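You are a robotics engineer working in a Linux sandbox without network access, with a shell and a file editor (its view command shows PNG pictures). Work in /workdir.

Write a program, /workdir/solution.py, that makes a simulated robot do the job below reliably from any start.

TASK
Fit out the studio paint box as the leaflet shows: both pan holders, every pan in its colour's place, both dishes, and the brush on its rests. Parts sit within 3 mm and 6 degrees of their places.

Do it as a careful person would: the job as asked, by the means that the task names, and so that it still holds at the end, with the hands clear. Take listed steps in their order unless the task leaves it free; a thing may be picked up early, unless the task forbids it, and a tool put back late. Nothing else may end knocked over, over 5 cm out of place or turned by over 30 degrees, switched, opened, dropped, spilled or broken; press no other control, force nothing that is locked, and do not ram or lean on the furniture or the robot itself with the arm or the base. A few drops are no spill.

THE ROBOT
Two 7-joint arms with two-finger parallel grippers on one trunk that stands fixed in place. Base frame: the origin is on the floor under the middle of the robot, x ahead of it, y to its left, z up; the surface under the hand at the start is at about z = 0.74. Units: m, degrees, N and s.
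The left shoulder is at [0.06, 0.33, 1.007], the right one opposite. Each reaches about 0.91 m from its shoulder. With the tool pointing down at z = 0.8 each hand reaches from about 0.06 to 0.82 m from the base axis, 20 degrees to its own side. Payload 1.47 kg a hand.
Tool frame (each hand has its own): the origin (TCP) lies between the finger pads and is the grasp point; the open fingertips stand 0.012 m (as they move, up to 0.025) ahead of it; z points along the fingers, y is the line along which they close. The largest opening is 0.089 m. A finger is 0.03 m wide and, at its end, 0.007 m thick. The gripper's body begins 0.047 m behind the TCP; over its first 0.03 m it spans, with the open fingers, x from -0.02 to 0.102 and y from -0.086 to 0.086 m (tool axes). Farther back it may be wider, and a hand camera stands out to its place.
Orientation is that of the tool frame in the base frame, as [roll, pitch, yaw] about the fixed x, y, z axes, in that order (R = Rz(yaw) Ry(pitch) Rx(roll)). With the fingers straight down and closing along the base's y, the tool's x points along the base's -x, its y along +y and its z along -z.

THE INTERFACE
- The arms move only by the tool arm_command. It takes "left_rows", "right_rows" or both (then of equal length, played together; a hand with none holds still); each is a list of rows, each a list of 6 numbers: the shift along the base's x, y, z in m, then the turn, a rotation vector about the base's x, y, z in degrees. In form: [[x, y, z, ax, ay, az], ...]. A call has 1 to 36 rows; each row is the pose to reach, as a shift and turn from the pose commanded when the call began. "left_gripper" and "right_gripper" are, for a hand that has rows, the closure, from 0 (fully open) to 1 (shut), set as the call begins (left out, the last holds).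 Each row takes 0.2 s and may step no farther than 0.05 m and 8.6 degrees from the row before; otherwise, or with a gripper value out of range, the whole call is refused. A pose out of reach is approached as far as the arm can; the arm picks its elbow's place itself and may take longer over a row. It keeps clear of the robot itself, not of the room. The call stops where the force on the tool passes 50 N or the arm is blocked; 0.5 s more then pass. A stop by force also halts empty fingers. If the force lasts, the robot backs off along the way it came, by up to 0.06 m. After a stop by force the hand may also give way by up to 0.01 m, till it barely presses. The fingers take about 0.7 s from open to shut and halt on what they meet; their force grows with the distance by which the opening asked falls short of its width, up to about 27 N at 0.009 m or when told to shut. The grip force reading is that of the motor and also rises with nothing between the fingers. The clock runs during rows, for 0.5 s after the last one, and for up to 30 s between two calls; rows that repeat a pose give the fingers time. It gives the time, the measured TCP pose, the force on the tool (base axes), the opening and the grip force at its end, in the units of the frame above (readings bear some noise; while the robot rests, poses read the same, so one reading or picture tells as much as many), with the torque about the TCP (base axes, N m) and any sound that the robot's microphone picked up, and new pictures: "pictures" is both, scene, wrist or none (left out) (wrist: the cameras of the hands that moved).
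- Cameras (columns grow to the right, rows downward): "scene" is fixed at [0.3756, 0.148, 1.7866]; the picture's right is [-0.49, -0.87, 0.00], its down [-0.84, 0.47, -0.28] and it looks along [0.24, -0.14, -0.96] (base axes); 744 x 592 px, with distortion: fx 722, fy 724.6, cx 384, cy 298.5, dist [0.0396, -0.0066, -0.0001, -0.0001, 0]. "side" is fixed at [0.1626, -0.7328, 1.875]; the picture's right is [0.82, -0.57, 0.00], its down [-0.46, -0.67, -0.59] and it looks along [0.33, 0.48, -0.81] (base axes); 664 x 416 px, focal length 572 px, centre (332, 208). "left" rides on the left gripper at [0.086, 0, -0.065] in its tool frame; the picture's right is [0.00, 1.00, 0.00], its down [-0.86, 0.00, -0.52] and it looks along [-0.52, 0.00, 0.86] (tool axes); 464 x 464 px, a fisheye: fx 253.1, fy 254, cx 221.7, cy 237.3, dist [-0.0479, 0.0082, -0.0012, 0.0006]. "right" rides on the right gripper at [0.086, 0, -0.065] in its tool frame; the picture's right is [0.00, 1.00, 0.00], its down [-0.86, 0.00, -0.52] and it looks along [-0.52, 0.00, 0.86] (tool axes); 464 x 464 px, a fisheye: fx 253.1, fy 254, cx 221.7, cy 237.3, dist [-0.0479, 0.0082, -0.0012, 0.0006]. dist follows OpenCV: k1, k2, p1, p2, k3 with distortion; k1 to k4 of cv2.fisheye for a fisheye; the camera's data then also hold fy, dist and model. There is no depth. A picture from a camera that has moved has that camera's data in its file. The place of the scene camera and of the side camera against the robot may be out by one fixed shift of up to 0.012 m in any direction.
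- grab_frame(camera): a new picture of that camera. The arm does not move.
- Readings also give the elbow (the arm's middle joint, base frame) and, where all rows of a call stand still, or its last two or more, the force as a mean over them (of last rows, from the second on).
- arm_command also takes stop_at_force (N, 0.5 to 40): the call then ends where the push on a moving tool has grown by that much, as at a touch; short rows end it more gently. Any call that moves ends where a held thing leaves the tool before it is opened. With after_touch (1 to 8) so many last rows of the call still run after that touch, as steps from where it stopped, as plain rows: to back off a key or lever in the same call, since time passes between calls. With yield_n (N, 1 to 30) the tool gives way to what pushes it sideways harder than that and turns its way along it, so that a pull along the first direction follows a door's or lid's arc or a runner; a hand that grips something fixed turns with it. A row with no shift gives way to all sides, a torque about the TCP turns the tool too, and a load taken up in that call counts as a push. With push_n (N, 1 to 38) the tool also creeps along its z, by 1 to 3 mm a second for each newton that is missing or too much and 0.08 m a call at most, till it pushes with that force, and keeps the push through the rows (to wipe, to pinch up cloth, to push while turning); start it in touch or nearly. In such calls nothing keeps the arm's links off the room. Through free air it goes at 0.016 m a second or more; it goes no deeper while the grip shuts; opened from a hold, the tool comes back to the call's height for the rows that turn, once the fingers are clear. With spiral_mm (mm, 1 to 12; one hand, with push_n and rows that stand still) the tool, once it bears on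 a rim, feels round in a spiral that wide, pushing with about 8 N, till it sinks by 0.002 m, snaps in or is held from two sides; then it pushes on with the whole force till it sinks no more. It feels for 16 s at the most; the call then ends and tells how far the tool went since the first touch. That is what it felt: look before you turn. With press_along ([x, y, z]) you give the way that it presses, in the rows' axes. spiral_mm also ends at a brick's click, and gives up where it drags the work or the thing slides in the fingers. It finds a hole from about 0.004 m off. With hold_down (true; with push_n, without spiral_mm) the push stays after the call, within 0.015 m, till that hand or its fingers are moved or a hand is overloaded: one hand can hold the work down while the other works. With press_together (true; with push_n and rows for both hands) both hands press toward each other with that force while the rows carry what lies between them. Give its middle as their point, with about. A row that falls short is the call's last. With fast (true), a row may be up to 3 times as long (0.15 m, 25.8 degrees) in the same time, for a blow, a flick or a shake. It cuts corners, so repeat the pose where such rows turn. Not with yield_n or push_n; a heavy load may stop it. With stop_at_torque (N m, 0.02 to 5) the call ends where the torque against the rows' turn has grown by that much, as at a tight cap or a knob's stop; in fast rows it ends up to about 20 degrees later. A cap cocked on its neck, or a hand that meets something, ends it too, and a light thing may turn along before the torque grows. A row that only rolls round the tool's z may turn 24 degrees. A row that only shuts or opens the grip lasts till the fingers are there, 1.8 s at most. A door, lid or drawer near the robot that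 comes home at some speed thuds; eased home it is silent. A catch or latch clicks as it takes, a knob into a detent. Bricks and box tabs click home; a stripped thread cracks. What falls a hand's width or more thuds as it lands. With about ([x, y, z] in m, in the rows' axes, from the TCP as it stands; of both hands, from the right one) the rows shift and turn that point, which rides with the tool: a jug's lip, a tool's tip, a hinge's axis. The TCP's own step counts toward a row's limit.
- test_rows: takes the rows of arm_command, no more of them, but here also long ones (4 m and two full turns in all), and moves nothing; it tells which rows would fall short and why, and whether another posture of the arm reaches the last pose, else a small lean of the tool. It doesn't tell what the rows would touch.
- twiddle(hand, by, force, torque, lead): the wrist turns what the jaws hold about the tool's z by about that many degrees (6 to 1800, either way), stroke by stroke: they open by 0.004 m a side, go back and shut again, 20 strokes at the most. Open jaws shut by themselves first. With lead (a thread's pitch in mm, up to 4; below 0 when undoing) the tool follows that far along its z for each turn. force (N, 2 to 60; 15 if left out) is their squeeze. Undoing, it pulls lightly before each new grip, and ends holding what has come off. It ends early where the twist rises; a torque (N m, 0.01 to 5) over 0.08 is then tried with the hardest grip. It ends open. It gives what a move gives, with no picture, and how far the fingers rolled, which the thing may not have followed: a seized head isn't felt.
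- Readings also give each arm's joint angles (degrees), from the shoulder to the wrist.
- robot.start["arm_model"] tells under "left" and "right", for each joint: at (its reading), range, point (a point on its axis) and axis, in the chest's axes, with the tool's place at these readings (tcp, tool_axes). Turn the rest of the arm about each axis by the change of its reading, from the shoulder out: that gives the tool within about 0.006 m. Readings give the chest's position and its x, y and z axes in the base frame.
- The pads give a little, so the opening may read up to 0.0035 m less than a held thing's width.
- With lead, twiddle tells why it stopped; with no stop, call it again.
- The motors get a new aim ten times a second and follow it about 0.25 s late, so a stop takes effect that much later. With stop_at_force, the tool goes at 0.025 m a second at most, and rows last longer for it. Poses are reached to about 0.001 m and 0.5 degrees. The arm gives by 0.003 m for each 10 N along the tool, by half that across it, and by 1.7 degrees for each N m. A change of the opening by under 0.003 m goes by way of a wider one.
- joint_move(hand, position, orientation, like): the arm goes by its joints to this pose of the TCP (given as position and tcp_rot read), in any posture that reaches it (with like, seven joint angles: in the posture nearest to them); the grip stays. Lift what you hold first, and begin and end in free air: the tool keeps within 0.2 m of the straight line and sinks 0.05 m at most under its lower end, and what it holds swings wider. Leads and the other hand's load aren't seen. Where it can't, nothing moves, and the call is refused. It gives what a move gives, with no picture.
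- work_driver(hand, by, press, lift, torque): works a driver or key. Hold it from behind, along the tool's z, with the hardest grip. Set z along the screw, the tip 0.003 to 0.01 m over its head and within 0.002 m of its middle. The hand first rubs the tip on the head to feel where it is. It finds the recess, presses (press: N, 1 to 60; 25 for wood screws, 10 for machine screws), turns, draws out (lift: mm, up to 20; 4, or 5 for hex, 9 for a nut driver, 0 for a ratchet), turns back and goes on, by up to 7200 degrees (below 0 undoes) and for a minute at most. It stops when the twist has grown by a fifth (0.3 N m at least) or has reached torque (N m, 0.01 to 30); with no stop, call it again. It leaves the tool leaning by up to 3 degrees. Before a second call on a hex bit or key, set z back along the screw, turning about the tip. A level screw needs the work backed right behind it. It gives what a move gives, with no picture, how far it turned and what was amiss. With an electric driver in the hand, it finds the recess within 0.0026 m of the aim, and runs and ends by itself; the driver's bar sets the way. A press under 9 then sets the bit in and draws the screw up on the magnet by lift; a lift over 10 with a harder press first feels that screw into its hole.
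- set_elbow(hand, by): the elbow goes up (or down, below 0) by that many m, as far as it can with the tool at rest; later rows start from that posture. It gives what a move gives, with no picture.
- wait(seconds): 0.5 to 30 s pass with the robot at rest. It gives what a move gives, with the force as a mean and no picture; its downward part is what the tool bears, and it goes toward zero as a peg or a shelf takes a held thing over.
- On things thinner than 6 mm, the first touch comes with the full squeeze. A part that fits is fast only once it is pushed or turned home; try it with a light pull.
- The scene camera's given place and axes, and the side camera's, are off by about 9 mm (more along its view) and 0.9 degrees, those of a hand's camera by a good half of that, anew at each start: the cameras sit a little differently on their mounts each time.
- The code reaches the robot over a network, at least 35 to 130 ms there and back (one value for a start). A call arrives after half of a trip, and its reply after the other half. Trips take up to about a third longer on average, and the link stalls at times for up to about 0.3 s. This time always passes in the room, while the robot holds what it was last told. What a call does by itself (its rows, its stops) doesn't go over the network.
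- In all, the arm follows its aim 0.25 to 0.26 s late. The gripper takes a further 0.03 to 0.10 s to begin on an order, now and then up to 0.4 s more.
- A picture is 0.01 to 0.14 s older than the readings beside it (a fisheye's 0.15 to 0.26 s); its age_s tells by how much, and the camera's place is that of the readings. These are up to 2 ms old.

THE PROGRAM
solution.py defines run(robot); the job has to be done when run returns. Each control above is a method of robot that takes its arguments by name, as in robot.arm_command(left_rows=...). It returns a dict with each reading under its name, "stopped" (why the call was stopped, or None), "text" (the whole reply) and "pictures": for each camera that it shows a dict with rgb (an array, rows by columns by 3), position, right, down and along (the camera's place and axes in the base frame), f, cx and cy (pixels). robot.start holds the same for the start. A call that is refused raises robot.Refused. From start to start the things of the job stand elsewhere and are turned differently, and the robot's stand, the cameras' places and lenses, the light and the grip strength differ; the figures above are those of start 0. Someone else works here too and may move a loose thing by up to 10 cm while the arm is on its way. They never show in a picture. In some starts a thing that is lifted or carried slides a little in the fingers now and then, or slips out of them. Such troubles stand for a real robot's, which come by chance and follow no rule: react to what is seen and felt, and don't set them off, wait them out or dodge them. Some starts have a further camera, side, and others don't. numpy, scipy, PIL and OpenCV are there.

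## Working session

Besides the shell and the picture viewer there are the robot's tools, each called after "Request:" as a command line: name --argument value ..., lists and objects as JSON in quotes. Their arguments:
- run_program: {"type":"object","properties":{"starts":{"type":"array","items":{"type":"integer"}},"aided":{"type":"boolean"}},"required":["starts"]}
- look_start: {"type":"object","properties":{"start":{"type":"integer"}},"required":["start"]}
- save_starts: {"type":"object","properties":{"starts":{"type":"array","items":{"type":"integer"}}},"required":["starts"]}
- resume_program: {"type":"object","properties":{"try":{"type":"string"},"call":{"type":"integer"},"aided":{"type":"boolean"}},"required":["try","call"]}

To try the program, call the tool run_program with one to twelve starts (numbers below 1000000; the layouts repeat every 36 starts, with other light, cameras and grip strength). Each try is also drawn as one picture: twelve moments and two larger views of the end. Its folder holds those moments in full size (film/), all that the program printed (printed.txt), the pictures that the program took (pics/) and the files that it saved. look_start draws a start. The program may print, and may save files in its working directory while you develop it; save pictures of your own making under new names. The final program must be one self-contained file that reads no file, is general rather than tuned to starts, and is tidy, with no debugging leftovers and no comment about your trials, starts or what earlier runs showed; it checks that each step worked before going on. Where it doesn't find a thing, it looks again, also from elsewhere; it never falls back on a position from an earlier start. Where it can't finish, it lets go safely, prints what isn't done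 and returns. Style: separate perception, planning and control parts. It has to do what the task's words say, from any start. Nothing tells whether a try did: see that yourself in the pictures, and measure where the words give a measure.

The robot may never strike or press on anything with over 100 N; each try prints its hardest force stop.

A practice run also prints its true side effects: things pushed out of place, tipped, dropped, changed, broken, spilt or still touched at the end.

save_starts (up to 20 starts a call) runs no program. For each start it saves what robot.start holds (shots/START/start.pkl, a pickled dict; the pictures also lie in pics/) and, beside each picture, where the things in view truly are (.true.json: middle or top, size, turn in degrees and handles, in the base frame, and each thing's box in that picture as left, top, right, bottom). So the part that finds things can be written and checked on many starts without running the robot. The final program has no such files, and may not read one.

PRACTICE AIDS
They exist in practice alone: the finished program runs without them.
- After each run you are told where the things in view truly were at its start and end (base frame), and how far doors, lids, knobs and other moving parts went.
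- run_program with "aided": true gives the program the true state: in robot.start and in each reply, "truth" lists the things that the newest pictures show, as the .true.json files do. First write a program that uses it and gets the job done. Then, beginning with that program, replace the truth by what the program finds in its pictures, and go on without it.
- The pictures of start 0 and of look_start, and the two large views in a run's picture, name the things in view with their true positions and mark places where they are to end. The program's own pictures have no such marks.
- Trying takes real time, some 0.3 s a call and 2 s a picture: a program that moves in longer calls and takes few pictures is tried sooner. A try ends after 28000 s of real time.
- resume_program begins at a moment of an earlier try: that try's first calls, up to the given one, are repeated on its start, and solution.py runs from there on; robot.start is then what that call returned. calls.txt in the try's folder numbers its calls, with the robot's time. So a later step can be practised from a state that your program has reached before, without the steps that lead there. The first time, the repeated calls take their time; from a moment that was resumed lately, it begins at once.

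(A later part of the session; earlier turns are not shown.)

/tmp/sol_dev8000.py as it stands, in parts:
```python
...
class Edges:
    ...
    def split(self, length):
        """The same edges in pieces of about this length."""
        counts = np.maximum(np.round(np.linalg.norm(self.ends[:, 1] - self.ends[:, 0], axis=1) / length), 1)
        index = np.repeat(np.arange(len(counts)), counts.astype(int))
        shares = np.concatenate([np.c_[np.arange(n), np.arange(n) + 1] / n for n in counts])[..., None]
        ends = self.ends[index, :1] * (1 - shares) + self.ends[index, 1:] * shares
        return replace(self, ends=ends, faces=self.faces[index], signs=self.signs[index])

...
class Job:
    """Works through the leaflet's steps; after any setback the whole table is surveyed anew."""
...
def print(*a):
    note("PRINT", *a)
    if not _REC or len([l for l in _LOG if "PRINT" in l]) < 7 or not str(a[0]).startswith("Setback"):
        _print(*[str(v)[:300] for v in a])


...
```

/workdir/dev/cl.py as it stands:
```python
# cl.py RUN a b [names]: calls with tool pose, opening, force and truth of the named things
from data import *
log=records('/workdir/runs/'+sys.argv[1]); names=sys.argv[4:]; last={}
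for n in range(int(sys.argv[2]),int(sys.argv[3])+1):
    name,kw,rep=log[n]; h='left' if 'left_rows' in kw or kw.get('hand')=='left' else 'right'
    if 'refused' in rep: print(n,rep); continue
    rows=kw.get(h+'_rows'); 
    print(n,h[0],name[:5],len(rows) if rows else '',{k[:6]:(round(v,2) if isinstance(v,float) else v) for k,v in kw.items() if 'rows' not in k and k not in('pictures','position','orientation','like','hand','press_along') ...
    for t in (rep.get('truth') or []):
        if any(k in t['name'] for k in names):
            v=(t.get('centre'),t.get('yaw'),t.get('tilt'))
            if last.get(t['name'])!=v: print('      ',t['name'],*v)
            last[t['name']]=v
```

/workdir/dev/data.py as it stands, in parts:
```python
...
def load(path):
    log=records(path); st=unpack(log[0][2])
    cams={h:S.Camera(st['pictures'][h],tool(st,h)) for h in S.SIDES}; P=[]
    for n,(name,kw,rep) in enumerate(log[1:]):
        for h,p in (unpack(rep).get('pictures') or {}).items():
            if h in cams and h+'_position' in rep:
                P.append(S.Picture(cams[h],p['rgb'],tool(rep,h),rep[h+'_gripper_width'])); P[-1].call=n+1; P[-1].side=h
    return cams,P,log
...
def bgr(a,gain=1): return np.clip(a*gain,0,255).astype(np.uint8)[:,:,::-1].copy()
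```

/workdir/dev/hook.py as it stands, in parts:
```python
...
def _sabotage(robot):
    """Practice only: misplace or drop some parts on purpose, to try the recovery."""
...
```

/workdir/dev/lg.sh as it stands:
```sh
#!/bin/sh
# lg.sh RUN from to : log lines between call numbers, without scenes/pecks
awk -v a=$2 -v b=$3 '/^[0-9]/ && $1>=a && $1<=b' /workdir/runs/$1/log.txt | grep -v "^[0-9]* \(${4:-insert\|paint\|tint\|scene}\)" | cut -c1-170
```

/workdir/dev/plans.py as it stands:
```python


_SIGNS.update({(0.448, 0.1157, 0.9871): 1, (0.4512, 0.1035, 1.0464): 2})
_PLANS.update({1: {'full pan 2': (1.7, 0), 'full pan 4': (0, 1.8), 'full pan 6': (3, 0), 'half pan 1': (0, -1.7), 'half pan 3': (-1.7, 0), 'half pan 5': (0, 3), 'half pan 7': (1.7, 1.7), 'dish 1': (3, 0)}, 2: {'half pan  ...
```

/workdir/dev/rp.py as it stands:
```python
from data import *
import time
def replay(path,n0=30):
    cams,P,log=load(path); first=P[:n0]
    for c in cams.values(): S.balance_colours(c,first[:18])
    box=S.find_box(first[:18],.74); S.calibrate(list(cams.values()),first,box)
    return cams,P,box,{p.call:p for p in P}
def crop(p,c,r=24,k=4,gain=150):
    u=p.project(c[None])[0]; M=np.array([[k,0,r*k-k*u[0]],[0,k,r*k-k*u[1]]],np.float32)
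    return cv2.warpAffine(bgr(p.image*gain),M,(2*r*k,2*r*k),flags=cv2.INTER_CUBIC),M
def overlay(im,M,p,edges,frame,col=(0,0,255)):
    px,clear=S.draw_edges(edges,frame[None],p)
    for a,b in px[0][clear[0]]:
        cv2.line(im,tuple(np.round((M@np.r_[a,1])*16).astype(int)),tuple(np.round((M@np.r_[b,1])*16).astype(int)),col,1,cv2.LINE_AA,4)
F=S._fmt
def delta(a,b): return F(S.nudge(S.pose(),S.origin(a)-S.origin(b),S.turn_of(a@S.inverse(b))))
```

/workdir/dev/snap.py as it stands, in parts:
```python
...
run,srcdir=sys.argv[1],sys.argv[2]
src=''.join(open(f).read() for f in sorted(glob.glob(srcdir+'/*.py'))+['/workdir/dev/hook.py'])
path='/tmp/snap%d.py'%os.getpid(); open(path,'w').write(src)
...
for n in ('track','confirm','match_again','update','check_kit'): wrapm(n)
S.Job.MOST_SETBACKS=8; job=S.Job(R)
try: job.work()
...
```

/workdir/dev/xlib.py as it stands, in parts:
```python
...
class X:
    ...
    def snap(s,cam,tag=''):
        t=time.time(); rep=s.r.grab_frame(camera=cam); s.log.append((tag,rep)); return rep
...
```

```bash
cd /workdir/dev; python cl.py 017_start1 40 120 "full pan holder" box orange | grep -B1 "^      " | grep -v "^--" | cut -c1-150 | head -50; sh lg.sh 017_start1 40 62 scene;  sh lg.sh 017_start1 98 119 scene
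```

```text
40 l arm_c 7 {'stop_a': 3.0} [676.8 312.2 785.8|127.0 -127.4 0.2] w52.0 [0.3, 0.1, -0.7] 
       studio paint box [0.462, 0.038, 0.755] 177.0 0
       full pan holder [0.678, 0.312, 0.77] -90.0 0
       orange full pan [0.612, 0.467, 0.745] 121.0 0
41 l arm_c 1 {'left_g': 1.0} [677.3 311.8 786.1|127.0 -127.4 0.2] w37.7 [0.6, 0.3, 0.3] 
       full pan holder [0.677, 0.312, 0.77] -90.0 0
42 l arm_c 15 {} [458.1 -20.2 824.5|179.7 -5.5 -0.2] w37.7 [0.0, 0.2, -0.2] 
       full pan holder [0.457, -0.02, 0.809] -4.0 0
43 l arm_c 5 {'stop_a': 3.0} [458.0 -18.5 790.0|179.9 -5.5 0.5] w37.7 [0.1, 0.3, -0.8] 
       full pan holder [0.458, -0.018, 0.774] -4.0 0
44 l arm_c 7 {'stop_a': 3.0} [458.6 -18.7 785.1|179.9 -5.5 0.3] w37.7 [0.8, -0.7, -0.8] stopped in row 5 (left hand): the force on the tool changed by
       full pan holder [0.458, -0.019, 0.769] -3.0 0
45 l arm_c 16 {'push_n': 2.0} [458.7 -18.3 782.3|-179.8 5.2 -0.0] w37.7 [-2.8, 2.3, 2.3] 
       studio paint box [0.461, 0.038, 0.755] 177.0 0
       full pan holder [0.458, -0.018, 0.766] -3.0 0
46 l arm_c 1 {'left_g': 0.51} [459.4 -18.3 781.6|-179.9 5.2 -0.0] w43.9 [0.2, -0.6, 0.8] 
       full pan holder [0.458, -0.018, 0.765] -3.0 0
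60 l arm_c 16 {'push_n': 2.0} [461.7 33.1 783.1|-179.9 5.2 0.3] w26.9 [0.5, 1.5, 2.6] 
       studio paint box [0.461, 0.039, 0.755] 177.0 0
93 l arm_c 16 {'push_n': 2.0} [534.4 -22.9 790.3|177.4 -5.2 28.1] w30.2 [-0.4, 1.3, 2.0] 
       studio paint box [0.462, 0.038, 0.755] 177.0 0
       full pan holder [0.459, -0.018, 0.765] -3.0 0
95 l arm_c 6 {} [534.6 -22.6 831.1|177.4 -5.2 28.1] w36.1 [0.0, 0.3, -0.3] 
       full pan holder [0.463, -0.018, 0.767] -3.0 1
98 l arm_c 1 {'left_g': 1.0} [610.4 468.7 769.9|156.2 -89.1 -0.2] w30.0 [-0.1, -0.5, 0.8] 
       orange full pan [0.612, 0.466, 0.745] 121.0 0
99 l arm_c 15 {} [510.7 -22.2 829.5|-179.9 6.0 0.5] w30.0 [0.0, -0.5, -0.8] 
       orange full pan [0.513, -0.022, 0.805] 176.0 0
100 l arm_c 5 {'stop_a': 3.0} [510.6 -21.1 797.1|-179.9 5.2 0.3] w30.0 [0.8, -0.1, 0.0] 
       orange full pan [0.513, -0.021, 0.773] 177.0 0
101 l arm_c 7 {'stop_a': 3.0} [510.6 -20.8 794.7|-179.8 5.2 0.3] w30.0 [-0.1, 0.2, 0.0] stopped in row 3 (left hand): the force on the tool changed by
       orange full pan [0.513, -0.021, 0.77] 177.0 0
102 l arm_c 1 {'left_g': 0.59} [510.5 -20.8 794.6|-179.8 5.2 0.5] w36.1 [0.0, 0.0, -0.3] 
       orange full pan [0.514, -0.021, 0.768] 177.0 13
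110 l arm_c 16 {'push_n': 2.0} [483.9 -20.0 789.7|-179.8 5.7 -0.0] w30.0 [0.4, -0.2, 2.7] 
       full pan holder [0.462, -0.018, 0.767] -3.0 1
       orange full pan [0.513, -0.021, 0.768] 177.0 13
111 l arm_c 1 {'left_g': 0.59} [483.9 -19.5 788.7|-179.7 5.6 -0.0] w36.3 [-0.5, -0.5, 2.1] 
       orange full pan [0.514, -0.021, 0.768] 177.0 13
41 held [-0.3 0.0 -0.6|0.0 -0.2 -0.0] 37.70
42 track box [0.5 -0.3 0.0|0.0 0.0 -0.2] 0.95
44 insert [-0.2 0.5 -4.2|-0.0 0.0 0.0]
45 scrub [-0.1 0.1 -1.4|0.1 -0.2 -0.2]
50 proud full pan holder -0.12 0.02 [0.0 0.0 -0.2|-0.1 0.0 -0.0]
50 confirm full pan holder True 3 [0.5 -0.1 0.0|0.0 0.0 0.0] 0.83
53 again <half pan holder 739.9,311.9,762.9 y90 l0 q0.74> <half pan holder 739.6,312.4,762.0 y90 l0 q0.75>
53 carry left <half pan holder 739.6,312.4,762.0 y90 l0 q0.75> -> half pan holder w27/41 lean0 cost0.16 tip[-0.  0.  0.]
54 track half pan holder [-0.1 0.2 0.0|0.0 0.0 0.0] 0.93
56 held [-0.2 0.0 0.4|0.0 0.2 0.0] 26.90
57 track box [-0.1 0.1 0.0|0.0 0.0 0.1] 0.95
59 insert [0.4 -0.2 -3.6|0.2 0.0 0.3]
60 scrub [-0.1 -0.2 -0.3|-0.0 -0.0 -0.1]
98 held [0.2 0.0 0.6|0.0 0.0 -0.0] 30.00
98 SABOTAGE full pan 2 (1.7, 0)
99 track full pan holder [1.0 -0.1 0.0|0.0 0.0 0.2] 0.75
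103 track full pan holder [-0.9 0.1 0.0|0.0 0.0 -0.0] 0.75
103 tint full pan 2 [0.2  0.09 0.14 0.28 0.44 0.61 0.46]
103 confirm full pan 2 True 1 [0.7 1.2 0.0|0.0 0.0 0.4] 0.80
103 carry left <full pan 388.6,178.8,744.3 y62 l0 q0.96> -> full pan 3 w30/44 lean0 cost0.13 tip[3. 0. 0.]
104 track full pan [-0.4 0.5 0.0|0.0 0.0 0.3] 0.97
106 held [0.7 -0.0 -0.3|0.0 0.1 0.0] 30.00
107 track full pan holder [0.9 0.1 0.0|0.0 0.0 0.0] 0.58
109 insert [0.4 -0.5 -2.6|0.1 0.1 -0.3]
110 scrub [-0.4 0.7 -2.7|0.1 0.1 0.2]
112 track full pan holder [-0.2 0.1 0.0|0.0 0.0 0.1] 0.73
112 tint full pan 3 [0.3  0.16 0.08 0.22 0.38 0.55 0.49]
112 confirm full pan 3 True 1 [1.4 0.4 0.0|0.0 0.0 1.0] 0.94
112 carry left <full pan 672.5,172.1,744.3 y33 l0 q0.97> -> full pan 4 w30/36 lean0 cost1.17 tip[12.  -0.  -1.5]
113 track full pan [-0.0 -0.9 0.0|0.0 0.0 -0.8] 0.86
115 held [0.3 -0.0 -0.3|-0.0 -0.0 0.0] 29.90
115 SABOTAGE full pan 4 (0, 1.8)
116 track full pan holder [0.3 -0.1 0.0|0.0 0.0 -0.0] 0.62
```

```bash
cd /workdir/dev; python cl.py 017_start1 89 97 "full pan holder" yellow | cut -c1-150; sh lg.sh 017_start1 85 96 scene; python - <<'EOF'
from rp import *
cams,P,log=load('/workdir/runs/017_start1'); C={p.call:p for p in P}
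print([c for c in C if 84<c<105])
cv2.imwrite('/workdir/v/a.png',np.hstack([bgr(C[c].rgb) for c in (90,95,99)]))
print([ (k,v) for k,v in log[95][2].items() if 'sound' in k], [l for l in log[95][2]['text'].split('\n') if 'sound' in l or 'click' in l])
EOF
```

```text
89 l arm_c 1 {'left_g': 1.0} [748.1 87.8 771.5|173.2 -26.0 27.6] w30.2 [0.1, 0.0, 1.4] 
       full pan holder [0.458, -0.018, 0.765] -3.0 0
       yellow full pan [0.752, 0.087, 0.745] -17.0 0
90 l arm_c 9 {} [532.9 -21.5 834.0|177.1 -5.4 28.4] w30.2 [0.5, 0.3, -0.1] 
       yellow full pan [0.537, -0.022, 0.808] -3.0 0
91 l arm_c 5 {'stop_a': 3.0} [533.9 -23.8 798.3|177.1 -5.4 28.4] w30.2 [-0.7, -0.4, 0.2] 
       yellow full pan [0.538, -0.024, 0.772] -3.0 0
92 l arm_c 7 {'stop_a': 3.0} [534.4 -23.3 791.7|177.1 -5.4 28.4] w30.2 [-0.5, 0.9, 0.4] stopped in row 6 (left hand): the force on the tool changed by
       yellow full pan [0.538, -0.023, 0.765] -3.0 0
93 l arm_c 16 {'push_n': 2.0} [534.4 -22.9 790.3|177.4 -5.2 28.1] w30.2 [-0.4, 1.3, 2.0] 
       full pan holder [0.459, -0.018, 0.765] -3.0 0
       yellow full pan [0.538, -0.023, 0.764] -3.0 0
94 l arm_c 1 {'left_g': 0.59} [533.9 -22.6 789.0|177.5 -5.4 27.8] w37.6 [-1.9, 0.8, -0.2] 
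       yellow full pan [0.538, -0.023, 0.763] -3.0 0
95 l arm_c 6 {} [534.6 -22.6 831.1|177.4 -5.2 28.1] w36.1 [0.0, 0.3, -0.3] 
       full pan holder [0.463, -0.018, 0.767] -3.0 1
       yellow full pan [0.542, -0.023, 0.767] -3.0 1
96 l arm_c 14 {'left_g': 0.51} [610.2 468.2 809.7|156.2 -89.1 -0.2] w43.8 [0.5, -0.3, 0.8] 
97 l arm_c 6 {'stop_a': 3.0} [610.3 468.6 769.5|156.2 -89.1 -0.2] w43.8 [0.5, -0.1, -0.6] 
85 box box [-0.6 0.7 0.0|0.0 0.0 0.1] 0.88
85 confirm full pan holder True 5 [0.2 0.3 0.0|0.0 0.0 -0.0] 0.93
85 confirm half pan holder True 5 [0.2 0.3 0.0|0.0 0.0 -0.1] 0.94
85 paint 0.91 1.20
85 paint 0.90 1.12
85 paint 0.59 1.03
85 paint 0.65 1.09
85 paint 0.06 1.45
85 paint 1.00 1.20
85 paint 0.93 1.87
85 paint 0.76 1.70
85 paint 0.24 1.00
85 paint 1.17 1.55
85 paint 1.23 1.12
85 paint 0.65 1.81
85 paint 0.02 2.70
85 paint 0.49 1.01
85 paint 0.48 0.99
85 paint 0.25 0.97
85 paint 1.33 1.15
85 paint 1.27 1.49
85 paint 0.47 0.99
85 paint 0.39 0.98
85 paint 0.45 0.92
85 paint 0.48 0.97
85 paint 0.44 0.96
85 paint 0.27 0.97
85 paint 0.13 1.04
85 paint 0.71 0.98
85 paint 0.71 1.00
85 paint 0.74 1.00
85 paint 0.47 1.00
85 paint 0.48 0.99
85 paint 0.42 0.98
85 paint 0.06 1.47
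85 paint 0.73 1.00
85 paint 0.28 1.01
85 carry left <full pan 751.3,86.1,744.3 y163 l0 q0.97> -> full pan 1 w30/44 lean18 cost0.84 tip[-6.   0.   1.5]
87 track full pan [-0.9 0.4 0.0|0.0 0.0 -0.2] 0.88
89 held [0.1 -0.0 0.1|-0.0 -0.1 0.0] 30.20
90 track full pan holder [-0.5 -0.4 0.0|0.0 0.0 -0.1] 0.96
92 insert [0.8 0.6 -2.0|-0.0 0.1 0.0]
93 scrub [0.4 0.2 -0.7|0.2 -0.1 -0.1]
95 track full pan holder [3.1 -0.1 0.0|0.0 0.0 -0.1] 0.82
95 tint full pan 1 [0.1  0.17 0.28 0.32 0.46 0.6  0.35]
95 confirm full pan 1 True 1 [-0.1 -0.3 0.0|0.0 0.0 1.2] 0.92
95 carry left <full pan 612.6,466.7,744.3 y121 l0 q0.98> -> full pan 2 w30/44 lean0 cost0.12 tip[3. 0. 0.]
96 track full pan [-0.7 -0.9 0.0|0.0 0.0 0.2] 0.94
[85, 87, 90, 95, 96, 99, 103, 104]
[] []
```

View /workdir/v/a.png

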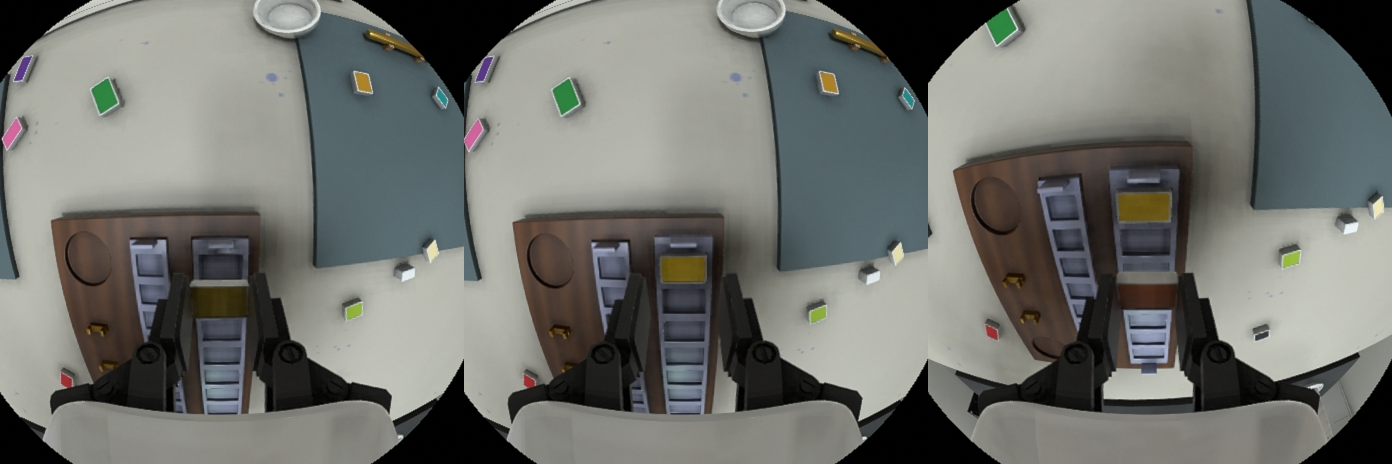

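```bash
cd /workdir/dev; sh lg.sh 017_start1 387 398 scene | tail -12; python - <<'EOF'
from rp import *
cams,P,box,C=replay('/workdir/runs/017_start1')
print([c for c in C if 383<c<399])
a=np.array([.5092,-.198,.7473]); b=np.array([.461,-.1183,.7443])
cv2.imwrite('/workdir/v/a.png',np.vstack([np.hstack([crop(C[c],a,26,5)[0] for c in (385,386,387,388)]),np.hstack([crop(C[c],b,26,5)[0] for c in (395,396,397,398)])]))
EOF
```

```text
387 paint 0.07 1.64
387 paint 0.05 1.47
387 again <half pan 509.2,-198.3,747.3 y7 l90 q0.77> <half pan 509.2,-198.0,747.3 y5 l90 q0.63>
387 carry right <half pan 509.2,-198.0,747.3 y5 l90 q0.63> -> aside[460.0 -120.0 748.9|-22.5 24.1 83.8] w19/33 lean36 cost2.74 tip[ 6.  0. -0.]
388 track half pan [-1.3 -0.8 0.0|0.0 -0.0 -3.7] 0.65
390 held [-0.2 0.0 -0.7|-0.0 0.2 -0.0] 19.10
398 paint 0.03 0.99
398 again <half pan 460.5,-119.7,748.8 y86 l30 q0.63> <half pan 461.1,-118.3,744.3 y-95 l180 q1.03>
398 carry right <half pan 461.1,-118.3,744.3 y-95 l180 q1.03> -> aside[460.0 -120.0 751.3|-119.9 4.2 -2.4] w16/30 lean36 cost2.56 tip[9. 0. 0.]
[384, 385, 386, 387, 388, 395, 396, 397, 398]
```

View /workdir/v/a.png

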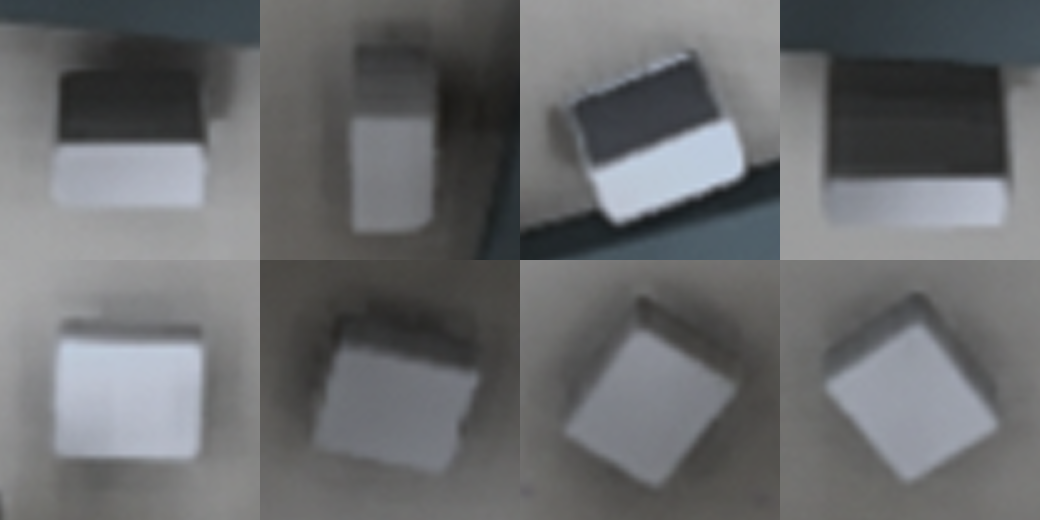

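```bash
cd /workdir; cp dev/plans.py v/src_017/99_plans.txt; python - <<'EOF'
s=open('dev/snap.py').read()
s=s.replace("+['/workdir/dev/hook.py'])","+['/workdir/dev/hook.py']+glob.glob(srcdir+'/99_plans.txt'))").replace("S.Job.MOST_SETBACKS=8; job=S.Job(R)","S.Job.MOST_SETBACKS=8; S._sabotage(R); job=S.Job(R)")
open('dev/snap.py','w').write(s)
EOF
(for i in 1 6 7 10 24 29; do python dev/snap.py 017_start$i v/src_017; done > /tmp/s1.txt 2>&1 &) ; (for i in 2 11 22 34; do python dev/snap.py 017_start$i v/src_017; done > /tmp/s2.txt 2>&1 &); cat dev/t41.py | head -40; sh dev/lg.sh 017_start2 34 680 'insert\|paint\|tint\|scene\|track\|held\|box\|proud\|scrub\|confirm .* True [15]' | sed 's/half pan/hp/g; s/full pan/fp/g' | cut -c1-150 | grep -v "carry.* l0 .*-> [fh]p [0-9]"
```

```text
from bench import *
MM=1e-3
def rim(pan,frame,pictures,solids):
    along,side=S.grid([-0.5,0,0.5],[-1,1]); border=np.r_[np.c_[along,side],np.c_[side,along]]
    rings=np.array([np.c_[border*(pan.shape.size[:2]/2-i),np.full(len(border),pan.shape.size[2]/2)] for i in np.array([3.5,2,1.3,.65,0])*MM])
    normal,points=frame[:3,2],S.transform(frame,rings); spot=points[0].mean(0)+3*MM*(S.UP-normal*normal[2])
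    views=S.best_pictures([p for p in pictures if S.unit(p.eye-spot)@normal>.3],spot,5,solids)
    if not views: return None
    L=np.log(np.array([S.sample(p.image,p.project(points)).mean(2) for p in views])+.02); d=L[:,1:]-L[:,:1]
    return S.saturation(S.colour_at(spot,views)),np.median(np.quantile(d.max(1),.35,axis=1)),np.median(d[:,2].mean(1)),np.median(np.median(d[:,1:3].max(1),axis=1)),np.median(d[:,1].mean(1))
rows={}
for R in runs():
    for st in R.steps:
        if st['kind']=='match_again':
            sc,(part,pics)=R.live(st)
            if part.shape not in S.PANS: continue
            sc.parts.remove(part); pans=[S.match_pan(part.position,pics,sc.floors(),sc._kit(),sc._surroundings(),part)]
        elif st['kind']=='update':
            sc,a=R.live(st); pics=a[0]; sc=scene(st['after'])
            pans=[S.match_pan(p.position,pics,sc.floors(),sc._kit(),sc._surroundings()) for p in sc.loose() if p.shape in S.PANS and (S.lean_of(p.frame)>60 or S.saturation(p.tint)<.12 and p.tint.mean()>.3)]
        else: continue
        for pan in pans:
            if pan.quality<.45: continue
            a,b=(rim(pan,f,pics,sc._surroundings()) for f in (pan.frame,pan.frame@S.spin(1,180))); side=S.lean_of(pan.frame)>60; k=st['kind'][:5]
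            if a and a[0]<.15 and pan.tint.mean()>.17: rows.setdefault((k,'grey','side' if side else 'up'),[]).append(a)
            if b: rows.setdefault((k,'base','side' if side else 'up'),[]).append(b)
np.set_printoptions(precision=2,suppress=True)
for k,v in sorted(rows.items()): print(k,len(v),np.quantile(v,[0,.1,.5,.9,1],axis=0).T.tolist() and '\n'+str(np.quantile(v,[0,.1,.5,.9,1],axis=0).T))
37 again <fp holder 678.1,162.1,762.4 y90 l0 q0.73> <fp holder 678.0,162.2,762.0 y90 l0 q0.77>
37 carry left <fp holder 678.0,162.2,762.0 y90 l0 q0.77> -> fp holder w38/52 lean0 cost0.43 tip[0. 0. 0.]
49 confirm fp holder True 3 [-0.1 -0.8 0.0|0.0 0.0 -0.1] 0.94
52 again <hp holder 740.3,162.1,762.2 y90 l0 q0.74> <hp holder 740.0,162.2,762.3 y90 l0 q0.78>
52 carry left <hp holder 740.0,162.2,762.3 y90 l0 q0.78> -> hp holder w27/41 lean0 cost0.34 tip[-0.  0.  0.]
55 SABOTAGE hp holder 1.00
58 PRINT Setback: dropped on purpose.
83 confirm hp holder False 3 [-1.5 0.5 0.0|0.0 0.0 -0.2] 0.59
83 again <hp holder 523.0,-77.5,760.2 y5 l0 q0.50> <hp holder 523.5,-77.3,760.1 y6 l1 q0.84>
83 carry right <hp holder 523.5,-77.3,760.1 y6 l1 q0.84> -> aside[310.0 -30.0 744.6|0.0 0.0 95.4] w27/41 lean1 cost0.11 tip[-0. -0. -1.]
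94 again <hp holder 310.2,-29.9,743.9 y95 l0 q0.84> <hp holder 310.4,-29.3,743.8 y95 l0 q0.76>
94 carry right <hp holder 310.4,-29.3,743.8 y95 l0 q0.76> -> hp holder w27/41 lean0 cost0.16 tip[-0. -0.  0.]
106 confirm hp holder True 3 [0.1 0.4 0.0|0.0 0.0 0.0] 0.67
146 SABOTAGE fp 3 1.00
149 PRINT Setback: dropped on purpose.
175 confirm fp 3 True 3 [0.3 0.1 0.0|0.0 0.0 1.1] 0.92
195 SABOTAGE fp 6 0.90
196 PRINT Setback: the left hand stopped short (stopped in row 11 (left hand): the held thing left the tool; the commanded pose is now the measured on
246 SABOTAGE hp 2 0.92
249 PRINT Setback: dropped on purpose.
274 again <hp 597.5,-99.0,767.6 y-0 l53 q0.58> <hp 596.9,-98.6,767.3 y-2 l53 q0.75>
274 carry left <hp 596.9,-98.6,767.3 y-2 l53 q0.75> -> aside[310.0 0.0 747.9|-15.0 -0.7 5.7] w16/30 lean23 cost1.25 tip[-0.  -0.   1.5]
286 again <hp 309.8,-0.4,746.0 y5 l15 q0.75> <hp 309.6,0.9,744.4 y5 l0 q0.87>
324 SABOTAGE hp 6 1.00
327 PRINT Setback: dropped on purpose.
352 confirm hp 6 True 3 [-0.2 0.2 0.0|0.0 0.0 0.7] 0.78
371 again <dish 821.5,-399.8,750.4 y-14 l0 q0.68> <dish 821.4,-399.9,750.6 y-12 l0 q0.71>
371 carry right <dish 821.4,-399.9,750.6 y-12 l0 q0.71> -> dish 1 w54/68 lean20 cost0.87 tip[ 0.  0. -1.]
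374 SABOTAGE dish 1 0.95
377 PRINT Setback: dropped on purpose.
400 confirm hp 5 True 4 [-0.4 -0.4 0.0|0.0 0.0 1.2] 0.81
400 confirm hp 6 True 4 [0.0 0.3 0.0|0.0 0.0 1.2] 0.71
403 confirm dish 1 True 3 [-0.3 0.8 0.0|0.0 0.0 -0.4] 0.80
409 again <dish 388.3,-393.5,750.1 y1 l0 q0.59> <dish 388.0,-393.5,750.8 y0 l0 q0.68>
409 carry right <dish 388.0,-393.5,750.8 y0 l0 q0.68> -> dish 2 w54/68 lean0 cost0.14 tip[-0. -0. -1.]
420 again <brush 731.8,-361.8,760.5 y-90 l0 q0.87> <brush 731.8,-360.7,760.3 y-90 l0 q0.87>
420 carry right <brush 731.8,-360.7,760.3 y-90 l0 q0.87> -> brush w10/24 lean0 cost0.18 tip[ 0.  0. -4.]
423 SABOTAGE brush 0.90
426 PRINT Setback: dropped on purpose.
448 confirm hp 5 True 4 [-1.1 -0.3 0.0|0.0 0.0 0.0] 0.80
451 again <brush 541.6,-43.8,764.2 y-175 l0 q0.70> <brush 541.5,-43.7,763.6 y-174 l0 q0.74>
451 PRINT Setback: no way was found to fill brush.
501 again <brush 541.7,-44.0,763.3 y-174 l0 q0.80> <brush 541.3,-43.9,762.8 y-175 l0 q0.75>
501 PRINT Setback: no way was found to fill brush.
551 again <brush 541.7,-43.8,763.1 y-174 l0 q0.79> <brush 541.2,-44.0,762.9 y-175 l0 q0.75>
551 PRINT Setback: no way was found to fill brush.
616 PRINT Not done: brush.
```

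```bash
cd /workdir; ls; wc -l src/*; ls runs; cat /tmp/s1.txt /tmp/s2.txt | tail -20; ps aux | grep python | head
```

```text
data
dev
pics
runs
shots
solution.py
src
start0
v
   209 src/00_head.py
    38 src/10_hand.py
   242 src/12_shapes.py
    89 src/20_camera.py
   223 src/22_fit.py
   209 src/24_find.py
   122 src/26_pans.py
   291 src/28_scene.py
    92 src/30_reach.py
    84 src/32_grips.py
   177 src/34_plan.py
   115 src/40_control.py
   365 src/50_job.py
  2256 total
003_start19
004_start0
005_start1
006_start3
007_start14
007_start21
007_start8
008_start0
008_start11
008_start16
008_start19
008_start22
008_start26
008_start29
008_start3
008_start4
008_start6
008_start7
008_start9
009_start3
010_start3
011_start1
011_start13
011_start14
011_start2
011_start21
011_start3
011_start5
011_start9
012_start21
013_start21
014_start0
015_start0
015_start14
015_start16
015_start22
015_start26
015_start4
015_start8
015_start9
016_start16
017_start1
017_start10
017_start11
017_start2
017_start22
017_start24
017_start29
017_start34
017_start6
017_start7
agent     8155  0.0  0.0   4320  2652 ?        S    04:47   0:00 grep python
```

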